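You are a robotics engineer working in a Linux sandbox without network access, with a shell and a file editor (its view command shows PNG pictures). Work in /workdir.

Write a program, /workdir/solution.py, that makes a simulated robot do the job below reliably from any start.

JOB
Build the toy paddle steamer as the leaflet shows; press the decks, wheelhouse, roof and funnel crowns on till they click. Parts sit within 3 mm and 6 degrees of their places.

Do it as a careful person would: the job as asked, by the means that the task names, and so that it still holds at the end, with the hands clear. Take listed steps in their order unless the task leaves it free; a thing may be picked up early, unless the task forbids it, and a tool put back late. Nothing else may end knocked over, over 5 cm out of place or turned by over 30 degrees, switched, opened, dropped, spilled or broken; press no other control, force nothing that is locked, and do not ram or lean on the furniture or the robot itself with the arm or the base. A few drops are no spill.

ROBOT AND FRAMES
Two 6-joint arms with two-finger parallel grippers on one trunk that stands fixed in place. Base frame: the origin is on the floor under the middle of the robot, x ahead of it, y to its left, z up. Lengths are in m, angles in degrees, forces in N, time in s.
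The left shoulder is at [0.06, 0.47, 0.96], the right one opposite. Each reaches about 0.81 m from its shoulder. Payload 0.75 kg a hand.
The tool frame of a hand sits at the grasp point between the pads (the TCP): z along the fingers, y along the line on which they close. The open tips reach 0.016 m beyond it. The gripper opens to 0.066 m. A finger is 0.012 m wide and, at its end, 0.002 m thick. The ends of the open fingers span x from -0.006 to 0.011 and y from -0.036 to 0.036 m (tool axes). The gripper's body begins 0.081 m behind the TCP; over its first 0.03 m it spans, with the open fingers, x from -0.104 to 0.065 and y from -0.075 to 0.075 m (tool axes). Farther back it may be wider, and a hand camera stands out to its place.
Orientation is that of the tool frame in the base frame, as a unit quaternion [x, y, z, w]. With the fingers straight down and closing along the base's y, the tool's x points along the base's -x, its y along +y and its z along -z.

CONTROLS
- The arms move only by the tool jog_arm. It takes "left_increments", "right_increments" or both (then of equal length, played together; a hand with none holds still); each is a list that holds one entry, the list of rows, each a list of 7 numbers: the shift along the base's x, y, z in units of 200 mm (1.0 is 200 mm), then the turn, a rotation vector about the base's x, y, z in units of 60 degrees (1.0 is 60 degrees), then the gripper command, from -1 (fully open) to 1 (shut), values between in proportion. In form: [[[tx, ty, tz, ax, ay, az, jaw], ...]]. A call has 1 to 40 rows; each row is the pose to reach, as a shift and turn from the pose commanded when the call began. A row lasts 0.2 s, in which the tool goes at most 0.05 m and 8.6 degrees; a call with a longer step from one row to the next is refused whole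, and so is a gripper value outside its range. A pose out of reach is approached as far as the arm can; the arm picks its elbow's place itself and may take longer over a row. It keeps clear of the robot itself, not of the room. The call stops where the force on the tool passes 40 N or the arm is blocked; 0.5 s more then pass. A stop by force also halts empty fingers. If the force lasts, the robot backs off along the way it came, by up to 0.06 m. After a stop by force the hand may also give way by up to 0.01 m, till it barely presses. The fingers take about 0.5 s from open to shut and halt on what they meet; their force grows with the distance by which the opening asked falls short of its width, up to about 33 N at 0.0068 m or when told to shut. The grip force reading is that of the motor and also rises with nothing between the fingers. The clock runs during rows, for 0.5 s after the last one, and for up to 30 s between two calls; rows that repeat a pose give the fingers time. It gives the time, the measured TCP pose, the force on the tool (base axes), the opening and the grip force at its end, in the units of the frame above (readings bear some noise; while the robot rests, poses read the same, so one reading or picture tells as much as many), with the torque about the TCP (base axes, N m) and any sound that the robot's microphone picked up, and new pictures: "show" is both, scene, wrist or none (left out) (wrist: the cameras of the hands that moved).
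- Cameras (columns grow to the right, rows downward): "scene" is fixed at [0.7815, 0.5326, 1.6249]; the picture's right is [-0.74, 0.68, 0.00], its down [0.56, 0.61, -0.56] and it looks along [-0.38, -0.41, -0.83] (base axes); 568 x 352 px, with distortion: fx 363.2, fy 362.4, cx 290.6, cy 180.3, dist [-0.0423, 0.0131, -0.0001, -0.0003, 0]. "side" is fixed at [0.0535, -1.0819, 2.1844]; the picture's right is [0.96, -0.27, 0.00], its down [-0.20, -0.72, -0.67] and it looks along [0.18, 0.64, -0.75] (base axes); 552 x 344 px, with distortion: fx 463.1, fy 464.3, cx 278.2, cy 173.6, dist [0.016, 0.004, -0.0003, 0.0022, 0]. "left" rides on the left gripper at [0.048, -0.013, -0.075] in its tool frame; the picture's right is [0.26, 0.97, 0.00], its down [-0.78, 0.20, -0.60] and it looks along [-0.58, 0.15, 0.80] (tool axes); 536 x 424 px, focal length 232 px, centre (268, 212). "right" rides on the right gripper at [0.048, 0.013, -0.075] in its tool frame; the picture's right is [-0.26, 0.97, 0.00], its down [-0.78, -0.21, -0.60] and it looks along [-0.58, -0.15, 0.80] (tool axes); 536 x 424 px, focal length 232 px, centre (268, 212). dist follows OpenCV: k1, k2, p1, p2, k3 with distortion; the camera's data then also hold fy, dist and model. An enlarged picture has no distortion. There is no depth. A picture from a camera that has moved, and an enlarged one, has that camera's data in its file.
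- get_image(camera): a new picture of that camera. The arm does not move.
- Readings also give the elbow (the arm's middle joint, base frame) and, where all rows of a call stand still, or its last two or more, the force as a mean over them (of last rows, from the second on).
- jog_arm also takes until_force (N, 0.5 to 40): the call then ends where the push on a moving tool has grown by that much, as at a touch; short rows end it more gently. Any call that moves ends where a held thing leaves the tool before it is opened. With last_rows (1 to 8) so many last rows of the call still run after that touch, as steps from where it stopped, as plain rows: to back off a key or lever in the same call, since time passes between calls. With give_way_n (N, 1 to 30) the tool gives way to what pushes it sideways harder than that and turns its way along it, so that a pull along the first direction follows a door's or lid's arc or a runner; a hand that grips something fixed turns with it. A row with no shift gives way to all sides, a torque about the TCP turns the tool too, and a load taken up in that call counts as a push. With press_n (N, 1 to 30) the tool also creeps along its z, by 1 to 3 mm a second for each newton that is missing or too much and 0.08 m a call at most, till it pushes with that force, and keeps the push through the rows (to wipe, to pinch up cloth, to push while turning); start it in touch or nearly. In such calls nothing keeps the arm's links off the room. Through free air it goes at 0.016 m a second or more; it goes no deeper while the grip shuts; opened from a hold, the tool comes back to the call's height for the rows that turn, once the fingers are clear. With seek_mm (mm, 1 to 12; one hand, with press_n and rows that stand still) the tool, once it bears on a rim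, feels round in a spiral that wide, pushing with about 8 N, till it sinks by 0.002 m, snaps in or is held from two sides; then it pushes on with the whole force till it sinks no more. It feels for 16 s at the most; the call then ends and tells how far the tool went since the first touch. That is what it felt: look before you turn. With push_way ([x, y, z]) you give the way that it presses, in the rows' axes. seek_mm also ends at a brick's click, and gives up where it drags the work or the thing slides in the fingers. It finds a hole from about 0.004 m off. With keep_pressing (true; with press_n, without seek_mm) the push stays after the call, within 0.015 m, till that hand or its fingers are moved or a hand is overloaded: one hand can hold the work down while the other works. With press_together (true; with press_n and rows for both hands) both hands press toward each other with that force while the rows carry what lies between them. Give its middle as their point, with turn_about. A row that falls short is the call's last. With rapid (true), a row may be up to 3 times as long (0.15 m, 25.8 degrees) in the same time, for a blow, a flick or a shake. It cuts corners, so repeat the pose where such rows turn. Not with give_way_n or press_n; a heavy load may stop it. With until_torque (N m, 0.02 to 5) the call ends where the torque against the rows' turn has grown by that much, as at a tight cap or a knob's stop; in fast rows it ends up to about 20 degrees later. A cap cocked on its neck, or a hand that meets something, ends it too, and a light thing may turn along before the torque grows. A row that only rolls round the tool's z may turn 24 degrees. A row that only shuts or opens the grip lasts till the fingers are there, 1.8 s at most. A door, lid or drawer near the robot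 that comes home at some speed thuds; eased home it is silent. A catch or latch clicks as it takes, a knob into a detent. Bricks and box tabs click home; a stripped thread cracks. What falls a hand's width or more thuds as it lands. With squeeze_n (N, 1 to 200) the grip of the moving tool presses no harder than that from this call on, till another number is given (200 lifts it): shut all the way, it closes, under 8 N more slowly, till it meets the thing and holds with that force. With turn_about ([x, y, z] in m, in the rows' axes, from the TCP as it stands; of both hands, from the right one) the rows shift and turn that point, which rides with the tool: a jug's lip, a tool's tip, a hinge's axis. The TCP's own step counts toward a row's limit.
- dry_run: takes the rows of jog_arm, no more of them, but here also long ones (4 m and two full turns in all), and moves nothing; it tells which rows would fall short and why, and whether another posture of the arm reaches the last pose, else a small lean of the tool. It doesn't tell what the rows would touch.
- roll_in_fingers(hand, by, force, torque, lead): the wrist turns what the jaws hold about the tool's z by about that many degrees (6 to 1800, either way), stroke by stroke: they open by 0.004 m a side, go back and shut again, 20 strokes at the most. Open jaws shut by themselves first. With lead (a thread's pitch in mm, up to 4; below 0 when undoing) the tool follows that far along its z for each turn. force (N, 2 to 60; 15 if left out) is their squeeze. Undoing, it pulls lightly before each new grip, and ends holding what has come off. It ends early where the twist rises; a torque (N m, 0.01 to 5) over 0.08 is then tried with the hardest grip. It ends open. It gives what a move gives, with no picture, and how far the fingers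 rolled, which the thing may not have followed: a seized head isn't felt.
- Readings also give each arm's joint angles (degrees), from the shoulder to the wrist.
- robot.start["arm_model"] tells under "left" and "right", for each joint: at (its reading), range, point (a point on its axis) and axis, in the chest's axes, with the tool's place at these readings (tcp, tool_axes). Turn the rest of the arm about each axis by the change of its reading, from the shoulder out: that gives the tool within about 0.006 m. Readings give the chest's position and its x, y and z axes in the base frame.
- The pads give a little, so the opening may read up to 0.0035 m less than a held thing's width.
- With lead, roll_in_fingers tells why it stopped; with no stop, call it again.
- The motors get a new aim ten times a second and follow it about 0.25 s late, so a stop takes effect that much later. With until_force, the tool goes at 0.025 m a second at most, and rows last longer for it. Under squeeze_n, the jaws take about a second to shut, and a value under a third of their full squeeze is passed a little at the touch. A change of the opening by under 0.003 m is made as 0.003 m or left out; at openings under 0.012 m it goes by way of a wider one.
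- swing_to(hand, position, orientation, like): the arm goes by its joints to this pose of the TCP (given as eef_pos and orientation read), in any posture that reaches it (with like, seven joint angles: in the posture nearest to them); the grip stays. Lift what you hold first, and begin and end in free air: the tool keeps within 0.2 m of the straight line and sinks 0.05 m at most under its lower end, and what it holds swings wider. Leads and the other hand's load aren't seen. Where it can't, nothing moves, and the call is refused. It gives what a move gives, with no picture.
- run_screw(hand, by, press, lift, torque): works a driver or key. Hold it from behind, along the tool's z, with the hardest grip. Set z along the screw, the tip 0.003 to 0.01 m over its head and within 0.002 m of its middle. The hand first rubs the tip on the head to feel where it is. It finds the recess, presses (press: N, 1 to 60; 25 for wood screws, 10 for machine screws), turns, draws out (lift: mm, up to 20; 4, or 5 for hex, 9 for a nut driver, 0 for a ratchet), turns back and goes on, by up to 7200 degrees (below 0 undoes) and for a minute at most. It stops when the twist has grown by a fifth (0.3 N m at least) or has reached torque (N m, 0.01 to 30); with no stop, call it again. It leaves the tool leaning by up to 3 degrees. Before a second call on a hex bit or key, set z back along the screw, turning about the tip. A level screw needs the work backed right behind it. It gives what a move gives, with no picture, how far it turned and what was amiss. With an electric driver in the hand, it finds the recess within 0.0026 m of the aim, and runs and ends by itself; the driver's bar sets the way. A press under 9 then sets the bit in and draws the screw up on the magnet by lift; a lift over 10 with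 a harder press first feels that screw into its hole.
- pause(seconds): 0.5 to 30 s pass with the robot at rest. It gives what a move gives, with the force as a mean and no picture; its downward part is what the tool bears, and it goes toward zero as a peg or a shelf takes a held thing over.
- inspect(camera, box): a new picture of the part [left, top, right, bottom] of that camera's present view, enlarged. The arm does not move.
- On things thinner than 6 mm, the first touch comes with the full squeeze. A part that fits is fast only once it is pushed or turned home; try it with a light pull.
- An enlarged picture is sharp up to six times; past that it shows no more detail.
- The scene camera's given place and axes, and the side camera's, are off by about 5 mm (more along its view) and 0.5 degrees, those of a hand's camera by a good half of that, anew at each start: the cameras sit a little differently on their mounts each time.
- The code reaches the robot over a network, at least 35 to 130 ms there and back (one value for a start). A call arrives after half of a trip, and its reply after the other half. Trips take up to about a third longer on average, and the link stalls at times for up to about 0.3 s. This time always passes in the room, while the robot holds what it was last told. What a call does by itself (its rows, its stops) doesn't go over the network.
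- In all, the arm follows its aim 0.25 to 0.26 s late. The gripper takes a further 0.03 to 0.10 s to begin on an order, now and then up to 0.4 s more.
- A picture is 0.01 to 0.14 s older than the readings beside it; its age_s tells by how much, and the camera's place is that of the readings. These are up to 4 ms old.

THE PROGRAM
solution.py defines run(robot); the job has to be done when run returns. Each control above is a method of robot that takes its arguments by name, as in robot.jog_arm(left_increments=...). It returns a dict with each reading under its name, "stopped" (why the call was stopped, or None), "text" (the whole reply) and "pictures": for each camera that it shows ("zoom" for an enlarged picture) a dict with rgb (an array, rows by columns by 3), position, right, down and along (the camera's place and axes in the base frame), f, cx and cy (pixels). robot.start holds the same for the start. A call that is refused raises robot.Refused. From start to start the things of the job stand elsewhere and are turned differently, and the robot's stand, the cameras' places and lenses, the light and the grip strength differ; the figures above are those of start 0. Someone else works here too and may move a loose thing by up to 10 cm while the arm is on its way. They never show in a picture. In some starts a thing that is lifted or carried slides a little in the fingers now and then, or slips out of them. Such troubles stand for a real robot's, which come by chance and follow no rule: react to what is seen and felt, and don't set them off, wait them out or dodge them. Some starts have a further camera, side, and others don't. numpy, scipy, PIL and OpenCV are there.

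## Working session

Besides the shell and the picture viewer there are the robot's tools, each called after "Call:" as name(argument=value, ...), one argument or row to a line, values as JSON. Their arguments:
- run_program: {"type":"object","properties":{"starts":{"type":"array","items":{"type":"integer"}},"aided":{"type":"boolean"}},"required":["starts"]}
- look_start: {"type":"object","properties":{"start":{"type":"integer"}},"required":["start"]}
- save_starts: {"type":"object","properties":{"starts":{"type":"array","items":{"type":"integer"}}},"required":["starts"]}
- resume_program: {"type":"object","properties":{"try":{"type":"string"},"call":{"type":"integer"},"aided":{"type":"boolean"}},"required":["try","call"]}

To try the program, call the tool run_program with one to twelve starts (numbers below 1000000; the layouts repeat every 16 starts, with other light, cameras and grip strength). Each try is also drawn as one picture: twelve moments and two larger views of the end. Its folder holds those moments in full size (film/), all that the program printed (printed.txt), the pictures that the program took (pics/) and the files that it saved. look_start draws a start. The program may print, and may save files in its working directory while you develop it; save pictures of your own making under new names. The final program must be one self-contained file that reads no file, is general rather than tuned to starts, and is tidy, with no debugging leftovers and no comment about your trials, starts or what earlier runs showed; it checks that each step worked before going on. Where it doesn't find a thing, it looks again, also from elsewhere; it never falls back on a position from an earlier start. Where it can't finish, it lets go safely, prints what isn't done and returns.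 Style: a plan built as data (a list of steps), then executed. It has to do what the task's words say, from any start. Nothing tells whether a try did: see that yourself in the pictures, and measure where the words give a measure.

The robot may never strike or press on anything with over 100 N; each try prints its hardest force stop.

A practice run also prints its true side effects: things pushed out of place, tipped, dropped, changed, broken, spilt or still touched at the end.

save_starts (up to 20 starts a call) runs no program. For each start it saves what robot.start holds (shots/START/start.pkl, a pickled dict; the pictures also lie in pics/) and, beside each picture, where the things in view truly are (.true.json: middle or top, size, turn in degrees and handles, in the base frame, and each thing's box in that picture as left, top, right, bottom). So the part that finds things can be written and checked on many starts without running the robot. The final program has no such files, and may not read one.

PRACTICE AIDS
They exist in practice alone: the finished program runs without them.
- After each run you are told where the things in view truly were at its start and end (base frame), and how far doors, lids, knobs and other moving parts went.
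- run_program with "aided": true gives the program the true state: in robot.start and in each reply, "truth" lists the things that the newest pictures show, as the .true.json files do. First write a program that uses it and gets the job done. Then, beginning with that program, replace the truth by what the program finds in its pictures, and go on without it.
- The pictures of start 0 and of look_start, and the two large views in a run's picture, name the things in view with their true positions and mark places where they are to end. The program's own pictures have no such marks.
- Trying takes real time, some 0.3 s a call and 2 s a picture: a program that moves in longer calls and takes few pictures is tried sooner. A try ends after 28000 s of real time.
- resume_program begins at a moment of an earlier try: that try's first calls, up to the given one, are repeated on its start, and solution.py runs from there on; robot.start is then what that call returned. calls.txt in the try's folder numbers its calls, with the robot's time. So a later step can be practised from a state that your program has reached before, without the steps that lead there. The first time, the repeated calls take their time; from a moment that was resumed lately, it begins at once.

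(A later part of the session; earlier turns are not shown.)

```bash
cd /workdir && cp -r src old/src_ctx6a && cat src/j_work.py
```

```text
from i_look import *


# ---------------------------------------------------------------- picking and placing

SHOVE = spread(5, 5, 0, 0, 0, 4)                    # how a thing may have been pushed on the table
SEATED = spread(0.2, 0.2, 0.2, 0.2, 0.2, 0.3)       # how a fitted part may sit in its seat
PRESSES = (8, 15, 22, 28, 33, 38)                   # the forces that are tried in turn (N)
NUDGES = ((0, 0), (0, 0), (1, 0), (-1, 0), (0, 1), (0, -1))     # where to aim in turn if a part jams (mm)
RACK_SEATS = [Step('rack', MAST, 'rack', at(z=4), 14)] + [Step('rack', PILLAR, 'rack', at(45 * k, -44.2, 10.7), 7.3) for k in range(4)]


def slip(thing, arm, along, pitch):
    """The covariance of a held part's sliding down (mm) and turning (degrees) between the pads."""
    down = np.r_[arm.tool.pose[2, :3] * along * MM, 0, 0, 0]
    about = lever(thing.local[:3, 3] - PINCH)
    return about @ (spread(along / 3, along / 8, along / 3, pitch / 3, pitch, pitch / 3) + np.outer(down, down)) @ about.T


class Handler(Lookout):
    """A bench whose arms take parts and set them down."""

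    def look(self, arm, thing, carrier=None, points=None):
        """Measure a part and what bears it or is to bear it; tells how well the part fits."""
        view, base = self.photograph(arm, points), carrier or thing.parent
        if isinstance(base, Thing):
            base = base if base.parent is self.table else self.fitted['hull']
            quality = self.measure(view, base, SHOVE)
            if points is None and quality is not None and quality < GOOD_FIT:
                self.looked(view)  # DEV
                raise Mishap(f'the {base.kind.name} is not where it was', base)
            if carrier in base.riders:
                self.measure(view, carrier)
        slack = slip(thing, arm, 4, 8) if thing is arm.load else SHOVE if base is self.table else spread(4, 4, 4, 8, 8, 8)
        quality = self.measure(view, thing, slack)
        self.looked(view)  # DEV
        return quality or 0

    def approach(self, arm, aim, height, tolerance):
        """Lower the tool to `aim(height)`, correcting its sideways miss on the last bit of the way (mm)."""
        for extra in (2, 0.7, 0, 0, 0):
            arm.slide(aim(height + extra))
            miss = (carry(arm.tool.pose, PINCH) - carry(aim(height), PINCH)) / MM
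            self.note('  approach', round(height), extra, miss.round(1), 'TOUCH' * arm.touching)  # DEV
            if arm.touching or length(miss[:2]) < tolerance and abs(miss[2]) < 2 * tolerance:
                break
        if length(miss) > 4.5:
            raise Mishap('the hand cannot get to its place')

    def pick(self, leg):
        arm, thing = leg.arm, leg.thing
        top = max(thing.corners[:, 2].max() - carry(leg.source(0), PINCH)[2], 0) / MM
        arm.gap = leg.gaps[0]
        self.travel(arm, leg.source(top + 30))
        for heights in ((), (top + 7,), (top + 1, 0)):
            for height in heights:
                self.approach(arm, leg.source, height, 1.5 if height else 0.8)
            if self.look(arm, thing, points=thing.corners) < GOOD_FIT:
                raise Mishap(f'the {thing.kind.name} is not where it was', thing)
        arm.grip(0)
        self.note('grip', arm.opening / MM, leg.width / MM)  # DEV
        if abs(arm.opening - leg.width + MM) > 2.8 * MM:
            arm.grip(min(max(leg.gaps[0], arm.opening + 6 * MM), WIDEST))
            raise Mishap(f'the fingers did not close on the {thing.kind.name}', thing)
        thing.attach(arm.tool)
        squaring = twist_between(at(), frame(-PINCH) @ inverse(leg.grasp) @ inverse(thing.base) @ frame(PINCH))
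        thing.base = nudged(frame(PINCH), squaring * (0, 1, 0, 1, 0, 1)) @ frame(-PINCH) @ thing.base
        thing.loosen(slip(thing, arm, 0.7, 2) + spread(0.6, 0.6, 0.3, 1, 0, 1))
        arm.load = thing

    def check_load(self, arm, carrier=None, points=()):
        """Measure the held part, in a view that takes in these points too (None: the whole view)."""
        thing = arm.load
        thing.loosen(slip(thing, arm, 0.3, 0.5))
        for shown in (None if points is None else np.vstack([thing.corners, *points]), thing.corners):
            if self.look(arm, thing, carrier, shown) > GOOD_FIT:
                return
        raise Mishap(f'the {thing.kind.name} has shifted in the fingers')

    def bring(self, leg):
        """Lift the held part and take it to above its seat."""
        arm, depth = leg.arm, leg.step.depth
        arm.slide(at(z=25) @ arm.tool.pose, 0.06)
        self.check_load(arm)
        self.note('inhand', (twist_between(leg.grasp, inverse(leg.thing.local)) / np.repeat([MM, DEG], 3)).round(1))  # DEV
        abeam = leg.carrier.pose[:3, 1] * np.sign(carry(inverse(leg.carrier.pose), SHOULDERS[arm.side])[1])
        for aside in (45, 0) if depth and leg.thing.kind in (MAIN_DECK, UPPER_DECK) else (0,):
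            self.travel(arm, shifted(leg.target(depth + 25), aside * MM * abeam))
            if depth:
                self.check_load(arm, leg.carrier, None)

    def align(self, leg):
        """Lower the held part to just above the mouth of its seat, watching both."""
        for height, tolerance in ((11, 2), (5, 1.2)):
            self.approach(leg.arm, leg.target, leg.step.depth + height, tolerance)
            self.check_load(leg.arm, leg.carrier, carry(leg.carrier.pose @ leg.step.seat, leg.thing.shape.corners))
        self.approach(leg.arm, leg.target, leg.step.depth + 1.5, 0.6 if leg.step.depth else 2)
        self.note('mouth', leg.miss.round(1))  # DEV

    def insert(self, leg):
        """Lower the held part into its seat and press on it; tells whether it went in."""
        def press(force):
            arm.press(force)
            self.state(arm, 'push %d' % force, leg.miss)  # DEV

        arm, step, start = leg.arm, leg.step, max(leg.miss[2], leg.step.drop)
        arm.clicked = False
        for height in np.linspace(start, step.drop, 2 + int((start - step.drop) / 4.6))[1:]:
            arm.slide(leg.target(height), 0.03, free=False)
            if step.drop and step.depth:
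                self.check_load(arm, leg.carrier)
            self.state(arm, 'down %.1f' % height, leg.miss)  # DEV
            for force in (8, 13) if step.depth else ():
                if leg.miss[2] > height + 2.5 and force < step.force:
                    press(force)
            if step.depth and leg.miss[2] > max(height + 2.5, step.depth - 2.2):
                return False
        if step.drop or not step.depth:
            return True
        for force in (force for force in PRESSES if force < step.force):
            press(force)
            if arm.clicked or force > 8 and (leg.miss[2] > 3.3 if step.click else leg.miss[2] < force / 12):
                break
        press(3)
        return arm.clicked or leg.miss[2] < 2.6 and not (step.click and force == PRESSES[-1])

    def tamp(self, leg):
        """Press a part till it clicks, with the fingertips on its rim."""
        def aim(height):
            return at(z=top + height) @ thing.pose @ leg.grasp

        arm, thing = leg.arm, leg.thing
        top = (thing.corners[:, 2].max() - carry(thing.pose @ leg.grasp, finger_points(0))[:, 2].min()) / MM
        arm.grip(leg.width - 5.2 * MM)
        for _ in range(3):
            self.approach(arm, aim, 8, 1.5)
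            self.look(arm, thing, points=thing.corners)
            self.approach(arm, aim, 1.5, 0.6)
            arm.slide(aim(-1), free=False)
            for force in (*PRESSES, 3):
                if force == 3 or not arm.clicked and arm.tool.pose[2, 3] > aim(-3)[2, 3]:
                    arm.press(force)
                    self.state(arm, 'tamp %d' % force, (arm.tool.pose - aim(0))[:3, 3] / MM)  # DEV
            arm.slide(aim(16), 0.06)
            if arm.clicked:
                return
        raise Mishap(f'the {thing.kind.name} does not click')

    def place(self, leg):
        arm, thing, step, carrier = leg.arm, leg.thing, leg.step, leg.carrier
        if not leg.engaged:
            self.bring(leg)
        for leg.nudge in NUDGES:
            if not leg.engaged:
                self.align(leg)
            if self.insert(leg):
                break
            arm.slide(at(z=step.depth + 16 - leg.miss[2]) @ arm.tool.pose, 0.06)
            self.check_load(arm)
        else:
            raise Mishap(f'the {thing.kind.name} does not go in')
        if step.depth:
            (carrier if carrier.parent is self.table else self.fitted['hull']).loosen(SHOVE / 9)
            self.belief.absorb(carrier, thing, step.seat @ inverse(leg.twin), np.diag([1, 1, 0, 0, 0, 0]) / (0.7 * MM) ** 2)
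        thing.put(carrier, step.seat @ inverse(leg.twin), spread(0.7, 0.7, 1.5, 1.5, 1.5, 3) if step.depth else spread(2, 2, 0.1, 0.05, 0.05, 3))
        arm.load = None
        arm.grip(leg.gaps[1])
        arm.slide(at(z=25) @ arm.tool.pose, 0.06)
        if step.click and not arm.clicked:
            self.tamp(leg)
        self.check_seat(leg)

    def check_seat(self, leg):
        """Make sure by sight that a part sits where it was to go."""
        thing, step = leg.thing, leg.step
        quality = self.look(leg.arm, thing, points=thing.corners)
        turned = turn_vector((inverse(step.seat) @ thing.local @ leg.twin)[:3, :3]) / DEG
        self.note('PLACED', step.name, thing.kind.name, 'q %.2f' % quality, leg.miss.round(1), turned.round(1))  # DEV
        if quality < GOOD_FIT and not step.click:
            raise Mishap(f'the {thing.kind.name} is not where it was put', thing)
        if step.depth:
            askew = length(turned[:2]) > 5 or thing.kind.symmetry == 1 and abs(turned[2]) > 3.5
            if (length(leg.miss) > 2.5 or askew) and not step.click:
                raise Mishap(f'the {thing.kind.name} is not in its seat')
            thing.put(leg.carrier, step.seat, SEATED)


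# ---------------------------------------------------------------- building

class Defeat(Exception):
    """The job cannot be finished."""


class Builder(Handler):
    def __init__(self, robot):
        super().__init__(robot)
        self.site = None
        self.way_back = None
        self.whim = 0

    def layovers(self, thing, ups):
        """Where a part could be put for a while, and what each place costs."""
        others = [other for other in self.things if other is not thing]
        berth = carry(self.site, HULL.shape.corners * (1.15, 1.5, 1))
        choice = resting_places(self, thing, ups, [other.corners for other in others] + [berth] * (thing.kind is not HULL))
        for step in RACK_SEATS if 'rack' in self.fitted else ():
            place = (self.fitted['rack'].pose @ step.seat)[:2, 3]
            if step.kind is thing.kind and all(length(other.corners[:, :2] - place).min() > 15 * MM for other in self.loose):
                choice[step] = 2
        return choice

    def next_leg(self, thing, step):
        """The next pick and place on a part's way to its seat, or out of the way if there is no step."""
        def stops(choice, final):
            return [(step, self.fitted[step.onto].pose @ step.seat, cost, final) for step, cost in choice.items()]

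        kind, relief, goal = thing.kind, self.relief(thing), stops({step: 0} if step else {}, True)
        leg = first_leg(self, relief, thing, goal) if step else None
        for ups in ((kind.up,), kind.rests):
            if not leg or leg.cost > 4 * HANDLING and len(ups) == 1:
                choice = self.layovers(thing, ups)
                if not step:
                    berth = (self.site @ BERTHS[next(later.name for later in PLAN if later.kind is kind)])[:3, 3]
                    for stop, pose, cost, _ in stops(choice, True):
                        choice[stop] += min(4 * HANDLING, *(stretch(arm, berth) + stretch(arm, pose[:3, 3]) for arm in self.arms))
                leg = first_leg(self, relief, thing, goal + stops(choice, not step)) if choice else leg
        return leg

    def in_the_way(self, thing):
        """A loose part that lies on this one or where the boat is built."""
        for other in self.loose:
            covering = other.kind is FLAG and other.middle[2] > self.floor + 7.5 * MM
            covering = covering and (self.ground.under([other.corners]) & self.ground.under([thing.corners])).any()
            if other is not thing and (covering or berth_gap(self.site, other) < (0 if thing.kind is HULL else -10 * MM)):
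                yield other

    def reversal(self, leg):
        """The leg that puts a part back where it is now."""
        thing, rack = leg.thing, self.fitted.get('rack')
        racked = rack and thing.kind is not HULL and self.ground.under([rack.corners])[self.ground.cells(thing.middle)]
        onto, depth = ('rack', 14) if racked else ('table', 0)
        step = Step(onto, thing.kind, onto, inverse(self.fitted[onto].pose) @ thing.pose, depth, drop=1)
        return replace(leg, step=step, carrier=self.fitted[onto], twin=at(), gaps=leg.gaps[::-1])

    def advance(self, step):
        """Make one pick and place toward a step; tells whether that completed it."""
        if 'hull' in self.fitted:
            self.site = self.fitted['hull'].pose
        parts = [thing for thing in self.of_kind(step.kind) if thing not in self.fitted.values()]
        if not parts or HULL in self.missing:
            raise Mishap(f'no {(HULL if parts else step.kind).name} is to be seen')
        legs = [leg for other in self.in_the_way(parts[0]) if (leg := self.next_leg(other, None))]
        legs = legs or [leg for thing in parts if (leg := self.next_leg(thing, step))]
        if not legs:
            raise Mishap(f'the {step.kind.name} cannot be reached', parts[0])
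        leg = min(legs, key=lambda leg: leg.cost)
        self.noted_leg(leg)  # DEV
        self.way_back = self.reversal(leg)
        self.pick(leg)
        self.place(leg)
        if leg.step is step:
            self.fitted[step.name] = leg.thing
            if step.kind is not HULL:
                self.fitted['hull'].take_aboard(leg.thing)
        return leg.step is step

    def perform(self, step):
        """Work at a step until it is done, choosing grasps the more freely the more went wrong."""
        self.whim, trouble = 0, f'the {step.name} could not be brought to its seat'
        for _ in range(12):
            try:
                if self.advance(step):
                    return
            except Mishap as mishap:
                self.note('MISHAP', mishap.args[0])  # DEV
                self.whim, trouble = self.whim + 0.5, mishap.args[0]
                self.recover(*mishap.args[1:])
        raise Defeat(trouble)

    def recover(self, lost=None):
        """After a mishap, put down what is held and find again what went astray."""
        astray = [lost] if lost else []
        for arm in self.arms:
            if arm.load and arm.opening > self.way_back.width / 2:
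                with contextlib.suppress(Mishap):
                    self.place(self.way_back)
            if arm.load:
                astray.append(arm.load)
                self.let_go(arm)
        near = astray[0].middle if astray else self.site[:3, 3]
        self.things = [thing for thing in self.things if not any(thing in [other] + other.riders for other in astray)]
        with contextlib.suppress(Mishap):
            self.hunt(near)

    def let_go(self, arm):
        """Lower whatever is still in the fingers to where it came from, and open them."""
        leg = self.way_back
        with contextlib.suppress(Mishap):
            if arm.opening > MM:
                origin = at(z=3) @ self.fitted[leg.step.onto].pose @ leg.step.seat @ leg.reach
                self.travel(arm, origin)
                arm.slide(origin, 0.03, free=False)
        arm.load.attach(self.table)
        arm.load = None
        arm.grip(leg.gaps[1])

    def site_hull(self):
        if HULL in self.missing:
            raise Defeat('no hull is to be seen')
        hull = self.of_kind(HULL)[0]
        self.site = building_site(self, hull)
        if np.allclose(self.site, hull.pose):
            self.fitted['hull'] = hull
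        else:
            self.perform(Step('hull', HULL, 'table', inverse(self.table.pose) @ self.site, 0))


def run(robot, Builder=Builder):
    builder = Builder(robot)
    try:
        builder.take_stock()
        builder.site_hull()
        for step in PLAN:
            if step.name in builder.fitted: continue  # DEV
            builder.perform(step)
    except (Defeat, Mishap) as reason:
        print(f'Stopped: {reason.args[0]}. Not done:', ', '.join(step.name for step in PLAN if step.name not in builder.fitted))
    for arm in builder.arms:
        with contextlib.suppress(Mishap):
            builder.park(arm)
```

```bash
cd /workdir && cat src/a_geom.py src/b_solids.py src/c_parts.py
```

```text
import contextlib
import functools
import itertools
import math
from dataclasses import dataclass, field, replace

import cv2
import numpy as np
from scipy import ndimage
from scipy.sparse import csgraph
from scipy.spatial import ConvexHull
from scipy.spatial.transform import Rotation

MM = 0.001
DEG = math.pi / 180
X, Y, Z = np.eye(3)


# ---------------------------------------------------------------- rigid motions

def turn(vector):
    """The rotation matrix of a rotation vector (radians)."""
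    return cv2.Rodrigues(np.asarray(vector, float))[0]


def turn_vector(rotation):
    return cv2.Rodrigues(np.ascontiguousarray(rotation))[0].ravel()


def frame(position=(0, 0, 0), rotation=np.eye(3)):
    """One pose or a stack of them."""
    pose = np.zeros(max(np.shape(position)[:-1], rotation.shape[:-2], key=len) + (4, 4))
    pose[..., :3, :3], pose[..., :3, 3], pose[..., 3, 3] = rotation, position, 1
    return pose


def at(x=0, y=0, z=0, yaw=0):
    """A level pose, given in millimetres and degrees."""
    return frame(np.array([x, y, z]) * MM, turn(Z * yaw * DEG))


def inverse(pose):
    return frame(-pose[:3, 3] @ pose[:3, :3], pose[:3, :3].T)


def carry(pose, points):
    return points @ pose[:3, :3].T + pose[:3, 3]


def carry_all(poses, points):
    return points @ poses[..., :3, :3].swapaxes(-1, -2) + poses[..., None, :3, 3]


def shifted(pose, shift):
    return frame(pose[..., :3, 3] + shift, pose[..., :3, :3])


def nudged(pose, twist):
    """The pose shifted by twist[:3] and turned about its own origin by twist[3:]."""
    return frame(pose[:3, 3] + twist[:3], turn(twist[3:]) @ pose[:3, :3])


def twist_between(start, end):
    return np.r_[end[:3, 3] - start[:3, 3], turn_vector(end[:3, :3] @ start[:3, :3].T)]


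def lever(offset):
    """The matrix that restates a twist at a point lying `offset` away."""
    matrix = np.eye(6)
    matrix[:3, 3:] = np.cross(offset, np.eye(3))
    return matrix


def in_axes(rotation):
    """The matrix that rotates both halves of a twist."""
    return np.kron(np.eye(2), rotation)


def spread(x, y, z, roll, pitch, yaw):
    """The covariance of a twist with these deviations (millimetres and degrees)."""
    return np.diag((np.array([x, y, z, roll, pitch, yaw]) * np.repeat([MM, DEG], 3)) ** 2)


def length(vectors):
    return np.sqrt(np.sum(np.square(vectors), axis=-1))


def unit(vectors):
    return vectors / np.maximum(length(vectors), 1e-12)[..., None]


def angle_between(a, b):
    return math.acos(np.clip(unit(a) @ unit(b), -1, 1))
from a_geom import *


# ---------------------------------------------------------------- solids

class Loft:
    """A convex body through a stack of outlines with equally many corners (mm)."""

    def __init__(self, outlines):
        self.outlines = np.array(outlines, float) * MM
        self.corners = self.outlines.reshape(-1, 3)
        planes = ConvexHull(self.corners).equations
        planes = planes[np.unique(planes.round(4), axis=0, return_index=True)[1]]
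        self.normals, self.offsets = planes[:, :3], planes[:, 3]
        self.middle = (self.corners.min(0) + self.corners.max(0)) / 2
        self.radius = length(self.corners - self.middle).max()

    def segments(self, eye):
        """The lines that can show as edges from `eye`, as pairs of end points."""
        rims = np.stack([self.outlines, np.roll(self.outlines, -1, 1)], 2)
        return np.concatenate([rims.reshape(-1, 2, 3), self.uprights(eye).reshape(-1, 2, 3)])

    def uprights(self, eye):
        return np.stack([self.outlines[:-1], self.outlines[1:]], 2)

    def encloses(self, points):
        return (points @ self.normals.T + self.offsets < 0).all(1)

    def cross(self, eye, rays):
        """Where the rays enter and leave the body, and through which faces."""
        slope = rays @ self.normals.T + 1e-12
        reach = -(self.normals @ eye + self.offsets) / slope
        entries = np.where(slope < 0, reach, -np.inf)
        exits = np.where(slope > 0, reach, np.inf)
        face_in, face_out, rows = entries.argmax(1), exits.argmin(1), np.arange(len(rays))
        return entries[rows, face_in], exits[rows, face_out], face_in, face_out


class Lathe(Loft):
    """A convex body turned about an upright axis, from a profile of (radius, height)."""

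    def __init__(self, profile, x=0, y=0):
        angles = np.arange(24) * math.tau / 24
        circle = np.stack([np.cos(angles), np.sin(angles), 0 * angles], 1) * 1.007
        super().__init__([circle * r + (x, y, z) for r, z in profile])
        self.profile = np.array(profile, float) * MM
        self.axis = np.array([x, y]) * MM

    def uprights(self, eye):
        pairs = np.stack([self.profile[:-1], self.profile[1:]], 1)
        r, z = pairs[..., 0], pairs[..., 1]
        away = eye[:2] - self.axis
        at_eye = r[:, 0] + (r[:, 1] - r[:, 0]) * (eye[2] - z[:, 0]) / (z[:, 1] - z[:, 0])
        half = np.arccos(np.clip(at_eye / (length(away) + 1e-9), -1, 1))
        angle = (math.atan2(away[1], away[0]) + np.stack([half, -half]))[..., None]
        return np.stack([self.axis[0] + r * np.cos(angle), self.axis[1] + r * np.sin(angle),
                         z + 0 * angle], -1)


def prism(polygon, bottom, top):
    return Loft([[(x, y, z) for x, y in polygon] for z in (bottom, top)])


def block(size_x, size_y, bottom, top, x=0, y=0, bevel=0):
    """A box about (x, y) whose top edges may be bevelled."""
    levels = [(0, bottom), (0, top - bevel), (bevel, top)] if bevel else [(0, bottom), (0, top)]
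    return Loft([[(x + i * (size_x / 2 - cut), y + j * (size_y / 2 - cut), z)
                  for i, j in ((1, 1), (-1, 1), (-1, -1), (1, -1))] for cut, z in levels])


def peg(radius, bottom, top, x=0, y=0, bevel=0):
    """A cylinder about (x, y) whose top edge may be bevelled."""
    tip = [(radius, top - bevel), (radius - bevel, top)] if bevel else [(radius, top)]
    return Lathe([(radius, bottom)] + tip, x, y)


def bore(radius, bottom, top, x=0, y=0, sink=1):
    """The two bodies that make up a hole with a countersunk mouth."""
    return [peg(radius, bottom - 0.01, top - sink + 0.01, x, y),
            Lathe([(radius, top - sink), (radius + sink, top + 0.01)], x, y)]


def plate(polygon, near, far):
    """A polygon in (x, z), drawn out along y."""
    return Loft([[(x, y, z) for x, z in polygon] for y in (near, far)])


def mirrored(half):
    """The polygon that has this half and its mirror image about the x axis."""
    return list(half) + [(x, -y) for x, y in reversed(half)]


@dataclass
class Solid:
    colour: str
    body: Loft
    holes: list = field(default_factory=list)
    exact: bool = True      # whether its edges are known well enough to measure by

    def moved(self, pose, exact):
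        body, *holes = (Loft(carry(pose, loft.outlines) / MM) for loft in [self.body] + self.holes)
        return Solid(self.colour, body, holes, exact and self.exact)

    def hit(self, eye, rays):
        """How far along each ray the solid is met (inf if not), and its normal there."""
        depth, end, face, _ = self.body.cross(eye, rays)
        normal = self.body.normals[face]
        voids = []
        for hole in self.holes:
            near = np.flatnonzero(passing(eye, rays, hole.middle, hole.radius) & (depth < end))
            if len(near):
                voids.append((hole, near, *hole.cross(eye, rays[near])))
        for hole, near, start, stop, _, face in voids + voids[-2::-1]:
            inside = (start <= depth[near]) & (depth[near] < stop)
            depth[near[inside]] = stop[inside]
            normal[near[inside]] = -hole.normals[face[inside]]
        return np.where((depth < end) & (depth > 0), depth, np.inf), normal


def passing(eye, rays, middle, radius):
    """Which unit rays from `eye` pass through a ball."""
    offset = middle - eye
    return offset @ offset - np.maximum(rays @ offset, 0) ** 2 < radius ** 2


def dotted(segments, spacing):
    """Points spread along segments: the segment of each, and how far along it lies."""
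    counts = np.ceil(length(segments[:, 1] - segments[:, 0]) / spacing - 0.05).astype(int)
    which = np.repeat(np.arange(len(segments)), counts)
    return which, (np.arange(len(which)) - (np.cumsum(counts) - counts)[which] + 0.5) / counts[which]


class Shape:
    """A rigid thing made of solids."""

    def __init__(self, *solids):
        self.solids = solids
        corners = np.concatenate([solid.body.corners for solid in solids])
        self.corners = corners[ConvexHull(corners).vertices]
        self.middle = (corners.min(0) + corners.max(0)) / 2
        self.radius = length(corners - self.middle).max()
        self.girth = np.median(np.ptp(corners, axis=0))

    def segments(self, eye):
        return np.concatenate([loft.segments(eye) for solid in self.solids if solid.exact
                               for loft in [solid.body] + solid.holes])

    def contains(self, points):
        """Whether any of the points lies within the shape."""
        for solid in self.solids:
            inside = points[length(points - solid.body.middle) < solid.body.radius]
            inside = inside[solid.body.encloses(inside)]
            for hole in solid.holes if len(inside) else ():
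                inside = inside[~hole.encloses(inside)]
            if len(inside):
                return True
        return False


def cast(placed, rays):
    """Trace unit rays from the origin to (shape, pose) pairs.

    Gives each ray's depth, the index of the pair met (or -1), its colour and its normal.
    """
    depth, owner = np.full(len(rays), np.inf), np.full(len(rays), -1)
    colour, normal = np.full(len(rays), 'table', 'U8'), np.zeros_like(rays)
    for index, (shape, pose) in enumerate(placed):
        near = np.flatnonzero(passing(np.zeros(3), rays, carry(pose, shape.middle), shape.radius))
        eye, local = -pose[:3, 3] @ pose[:3, :3], rays[near] @ pose[:3, :3]
        for solid in shape.solids if len(near) else ():
            some = np.flatnonzero(passing(eye, local, solid.body.middle, solid.body.radius))
            if len(some):
                reach, facing = solid.hit(eye, local[some])
                first = reach < depth[near[some]]
                rows = near[some[first]]
                depth[rows], owner[rows], colour[rows] = reach[first], index, solid.colour
                normal[rows] = facing[first] @ pose[:3, :3].T
    return depth, owner, colour, normal
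from b_solids import *


# ---------------------------------------------------------------- the kit (millimetres)

def pocket(size_x, size_y, x):
    mouth = Loft([[(x + i * (size_x / 2 + cut), j * (size_y / 2 + cut), z)
                   for i, j in ((1, 1), (-1, 1), (-1, -1), (1, -1))] for cut, z in ((0, 10.5), (1.5, 12.01))])
    return Solid('red', block(size_x + 6, size_y + 6, 4, 12, x), [block(size_x, size_y, 4, 10.51, x), mouth])


def outrigger(near, far):
    cuts = ([(-127.5, 33), (-120.5, 33), (-117.5, 36.01), (-130.5, 36.01)],
            [(-127.5, 24.5), (-120.5, 24.5), (-120.5, 33.01), (-127.5, 33.01)])
    return Solid('red', block(46, far - near, 16, 36, -117, (near + far) / 2),
                 [plate(cut, near - 0.01, far + 0.01) for cut in cuts])


def hull_shape():
    rim = np.array(mirrored([(-94, 34.6), (-92.8, 35.8), (70, 35.9), (78, 35.1), (88, 32.5), (98, 29.7),
                             (108, 26), (116, 21.3), (124, 15), (135, 5.4), (137, 1.6)]))
    inward = unit(np.roll(rim, -1, 0) - rim)[:, ::-1] * (1, -1)
    before = np.roll(inward, 1, 0)
    inward = (inward + before) / (1 + np.sum(inward * before, 1))[:, None]
    body = Loft([[(x, y, z) for x, y in rim + cut * inward] for cut, z in ((1, 0), (0, 1), (0, 35.15), (0.85, 36))])
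    recess = prism(mirrored([(-89.1, 29.4), (68.3, 29.4), (80.7, 17.2)]), 28, 36.01)
    return Shape(Solid('red', body, [recess, block(154.8, 52, 4, 28.01, -8.3), peg(4.6, 22, 36.01, 94)]),
                 Solid('red', peg(4.5, 36, 48, 120, bevel=1)), pocket(44.8, 22.8, -56), pocket(56.8, 18.8, 32),
                 outrigger(26.6, 34.6), outrigger(-34.6, -26.6))


def pillar_holes(x, top):
    return [body for i in (-59, 59) for y in (-19, 19) for body in
            bore(3.7, 1, top, x + i, y, 1.2) + [Lathe([(4.9, -0.01), (3.7, 1)], x + i, y)]]


def ring_shape():
    around = np.radians([-90, -50, -15, 15, 50, 90])
    return Shape(Solid('striped', Lathe(list(zip(9.3 + 3.8 * np.cos(around), 4 + 4 * np.sin(around)))),
                       [Lathe([(9.3, -0.01), (6.3, 1.3)]), peg(5.5, 1.29, 6.71), Lathe([(6.3, 6.7), (9.3, 8.01)])]))


def wheel_shape():
    blade = np.array(mirrored([(25, 1.3), (-25, 1.3)]))
    return Shape(Solid('steel', peg(2.9, -35, 35)),
                 Solid('orange', peg(18.7, -24.7, -21.6)), Solid('orange', peg(18.7, 21.6, 24.7)),
                 *[Solid('orange', prism(blade @ turn(Z * k * 45 * DEG)[:2, :2], -24, 24)) for k in range(4)])


def rack_shape():
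    holes = [peg(4.4, 10, 18.01, 45 * k, -44.2) for k in range(4)] + [peg(4.7, 4, 18.01)]
    return Shape(Solid('beech', block(184, 84, 0, 18, 68, -22), holes),
                 Solid('beech', peg(2.5, 18, 31.6, 75)), Solid('beech', peg(3, 18, 29.6, 130)))


SHAPES = dict(
    hull=hull_shape(), rack=rack_shape(), ring=ring_shape(), wheel=wheel_shape(),
    motor=Shape(Solid('grey', block(44, 22, 19.9, 20)), Solid('dusk', block(44, 22, 0, 19.9)),
                *[Solid('cream', peg(r, 20, 20.5, x), exact=False) for x, r in ((0, 9), (12.7, 4), (-12.7, 4))]),
    ballast=Shape(Solid('steel', block(56, 18, 13.9, 14)), Solid('dusk', block(56, 18, 0, 13.9))),
    main=Shape(Solid('cream', prism(mirrored([(-84, 29), (72, 29), (84, 17)]), 0, 8), pillar_holes(-5, 8)),
               Solid('white', block(69.4, 33.4, 8, 17.4, -5, bevel=1.5))),
    saloon=Shape(Solid('blue', block(76, 40, 0, 26), [block(70, 34, -0.01, 26.01)])),
    pillar=Shape(Solid('pale', peg(6.1, 7.3, 32.7)), Solid('pale', peg(3.5, 32.7, 40, bevel=1.1)),
                 Solid('pale', Lathe([(2.4, 0), (3.5, 1.1), (3.5, 7.3)]))),
    upper=Shape(Solid('white', block(138, 56, 0, 7, bevel=0.7), pillar_holes(0, 7)),
                Solid('white', block(21.4, 31.4, 7, 13, 35, bevel=1.5)),
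                Solid('white', peg(5, 7, 20, -37, bevel=1)), Solid('white', peg(5, 7, 20, -3, bevel=1))),
    funnel=Shape(Solid('yellow', peg(9.45, 0, 26.5), [peg(5.15, -0.01, 26.51)]),
                 Solid('red', peg(9.65, 26.5, 32), [peg(9.45, 26.49, 32.01)]),
                 Solid('yellow', peg(9.45, 26.5, 44), bore(5.15, 26.5, 44, sink=0.9))),
    house=Shape(Solid('teal', block(28, 38, 0, 24), [block(22, 32, -0.01, 24.01)])),
    crown=Shape(Solid('black', peg(13, 0, 12.7), bore(5.4, 7, 12.7, sink=2.4) + [peg(9.8, -0.01, 7)])),
    roof=Shape(Solid('red', block(34, 44, 6.1, 9.7, bevel=0.5)), Solid('red', block(21.4, 31.4, 0, 6.1)),
               Solid('yellow', peg(6.1, 9.7, 20, bevel=2))),
    mast=Shape(Solid('brown', peg(6, 14, 76)), Solid('brown', peg(3, 76, 94, bevel=0.9)),
               Solid('brown', peg(4.2, 0, 14))),
    flag=Shape(Solid('green', peg(6.4, 0, 18), bore(3.2, 0, 18)),
               Solid('green', plate([(-5.9, 1.3), (-31.8, 9), (-5.9, 16.7)], -1.2, 1.2))),
)


def pinches(width, heading, heights, places=((0, 0, 0),), cost=0):
    """Ways to pinch a part at these heights, the best first, and at these (x, y, cost).

    The heading is that of the closing line: None for any, 'up' for along the part's upright.
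    """
    return [((x, y, z), heading, width, cost + extra + 0.6 * rank)
            for rank, z in enumerate(heights) for x, y, extra in places]


class Kind:
    """A sort of part.

    `symmetry` turns about its upright look alike, and so does a `reversible` one upside down.
    It rests with its direction `up` upward, at first `lifts` above the table.
    """

    def __init__(self, name, shape, colour, pinches=(), symmetry=1, reversible=False, up=(0, 0, 1), lifts=(0,)):
        self.name, self.shape, self.colour = name, SHAPES.get(shape, shape), colour
        self.pinches, self.symmetry, self.up, self.lifts = pinches, symmetry, up, lifts
        self.palette = list(dict.fromkeys(['table', colour] + [solid.colour for solid in self.shape.solids]))
        overs = [at(), frame(2 * Z * self.shape.middle[2], turn(X * math.pi))][:1 + reversible]
        self.turns = np.array([over @ at(yaw=360 * k / symmetry) for over in overs for k in range(symmetry)])

    def rests(self):
        """Every direction of the part that can point up while it lies on the table."""
        planes, ups = ConvexHull(self.shape.corners - self.shape.corners.mean(0)).equations, [self.up]
        for plane in planes[np.argsort(-planes[:, 3])]:
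            balanced = (planes[:, :3] @ (-plane[3] * plane[:3]) + planes[:, 3]).max() < 1e-6
            lowest = planes[planes[:, :3] @ plane[:3] > 0.95, 3].max() < plane[3] + 0.01 * MM
            if balanced and lowest and (self.turns[:, :3, :3] @ -plane[:3] @ np.transpose(ups)).max() < 0.75:
                ups.append(tuple(-plane[:3]))
        return tuple(ups)


ROUND = 24
HULL = Kind('hull', 'hull', 'red',
            pinches(10, 90, [19], [(x, y, abs(x - 10) / 40) for x in (-25, 10, 45) for y in (31, -31)]))
RACK = Kind('rack', 'rack', 'beech')
MOTOR = Kind('motor', 'motor', 'grey', pinches(22, 90, [10, 12.5, 15]) + pinches(44, 0, [10], cost=3), 2)
BALLAST = Kind('ballast', 'ballast', 'steel', pinches(18, 90, [7, 9, 11]) + pinches(56, 0, [7], cost=4), 2, True)
MAIN_DECK = Kind('main deck', 'main', 'cream',
                 pinches(33.4, 90, [11, 12.3, 13.6], [(-3, 0, 0), (-27, 0, 1), (17, 0, 1)]))
WHEEL = Kind('paddle wheel', 'wheel', 'orange', pinches(49.4, 'up', [0], [(9.2, 3.8, 0), (12, 5, 0.7)]), 8, True,
             up=(0.924, 0.383, 0))
SALOON = Kind('saloon', 'saloon', 'blue', pinches(40, 90, [13, 17], [(0, 0, 0), (20, 0, 1), (-20, 0, 1)])
              + pinches(3, 0, [17], [(36.5, 0, 5), (-36.5, 0, 5)]), 2, True)
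PILLAR = Kind('pillar', 'pillar', 'pale', pinches(12.2, 90, [23, 27, 19]), ROUND, True)
UPPER_DECK = Kind('upper deck', 'upper', 'white',
                  pinches(10, None, [11, 13], [(-3, 0, 0), (-37, 0, 3)]) + pinches(31.4, 90, [10.5], [(35, 0, 3)]))
FUNNEL = Kind('funnel', 'funnel', 'yellow', pinches(19, 90, [30, 22, 36]), ROUND)
WHEELHOUSE = Kind('wheelhouse', 'house', 'teal', pinches(38, 90, [12, 17]) + pinches(28, 0, [12, 17]), 2, True)
CROWN = Kind('crown', 'crown', 'black', pinches(26, 90, [5.5, 7.5]), ROUND)
ROOF = Kind('roof', 'roof', 'red', pinches(12.2, None, [13, 15]) + pinches(44, 90, [6.5], cost=1), 2)
MAST = Kind('mast', 'mast', 'brown', pinches(11.6, 90, [58, 45]), ROUND, lifts=(4,))
RING = Kind('life ring', 'ring', 'striped', pinches(26, 90, [2.5, 4, 5]), ROUND, True, lifts=(25,))
FLAG = Kind('flag', 'flag', 'green',
            pinches(2.4, 90, [8], [(-17, 0, 0), (-21, 0, 0.6)]) + pinches(12.8, None, [8, 11], cost=4)
            + pinches(12.8, 25, [9], [(1.35, -2.9, 8)]) + pinches(12.8, -25, [9], [(1.35, 2.9, 8)])
            + pinches(18, 'up', [9]), 1, True, lifts=(0, 8, 17.5))

# What lies on the table, in the order in which it is easiest to find.
KIT = [HULL, MAIN_DECK, WHEEL, UPPER_DECK, ROOF, FUNNEL, FUNNEL, MAST, RING, RACK, SALOON, WHEELHOUSE,
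       BALLAST, MOTOR, PILLAR, PILLAR, PILLAR, PILLAR, CROWN, CROWN, FLAG]


# ---------------------------------------------------------------- the leaflet

@dataclass(eq=False)
class Step:
    """Fit a part of some kind to an earlier one."""
    name: str
    kind: Kind
    onto: str
    seat: np.ndarray        # the part's pose on that one
    depth: float            # how far it goes in (mm)
    click: bool = False     # whether it has to be pressed home
    drop: float = 0         # how far above its seat it is let go (mm)
    force: float = 30       # the most that it is pressed with while it is held (N)


PLAN = [
    Step('motor', MOTOR, 'hull', at(-56, 0, 4), 8),
    Step('ballast', BALLAST, 'hull', at(32, 0, 4), 8, drop=3),
    Step('main deck', MAIN_DECK, 'hull', at(-4.2, 0, 28), 8, click=True, force=40),
    Step('paddle wheel', WHEEL, 'hull', at(-124, 0, 27.5) @ frame(rotation=turn(X * 90 * DEG)) @ at(yaw=67.5), 11,
         drop=3, force=5),
    Step('saloon', SALOON, 'main deck', at(-5, 0, 8), 9.4),
    Step('aft port pillar', PILLAR, 'main deck', at(-64, 19, 0.7), 7.3),
    Step('aft starboard pillar', PILLAR, 'main deck', at(-64, -19, 0.7), 7.3),
    Step('forward port pillar', PILLAR, 'main deck', at(54, 19, 0.7), 7.3),
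    Step('forward starboard pillar', PILLAR, 'main deck', at(54, -19, 0.7), 7.3),
    Step('upper deck', UPPER_DECK, 'main deck', at(-5, 0, 34), 6.7, click=True, force=40),
    Step('aft funnel', FUNNEL, 'upper deck', at(-37, 0, 7), 13),
    Step('forward funnel', FUNNEL, 'upper deck', at(-3, 0, 7), 13),
    Step('wheelhouse', WHEELHOUSE, 'upper deck', at(35, 0, 7), 6, click=True),
    Step('aft crown', CROWN, 'aft funnel', at(0, 0, 37), 7, click=True),
    Step('forward crown', CROWN, 'forward funnel', at(0, 0, 37), 7, click=True),
    Step('roof', ROOF, 'wheelhouse', at(0, 0, 18), 6, click=True, force=40),
    Step('mast', MAST, 'hull', at(94, 0, 22), 14),
    Step('life ring', RING, 'hull', at(120, 0, 36), 12, drop=2),
    Step('flag', FLAG, 'mast', at(0, 0, 76), 18, drop=0.5, force=5),
]

# Where each part belongs in the hull's frame.
BERTHS = functools.reduce(lambda berths, step: berths | {step.name: berths[step.onto] @ step.seat}, PLAN, {'hull': at()})
```

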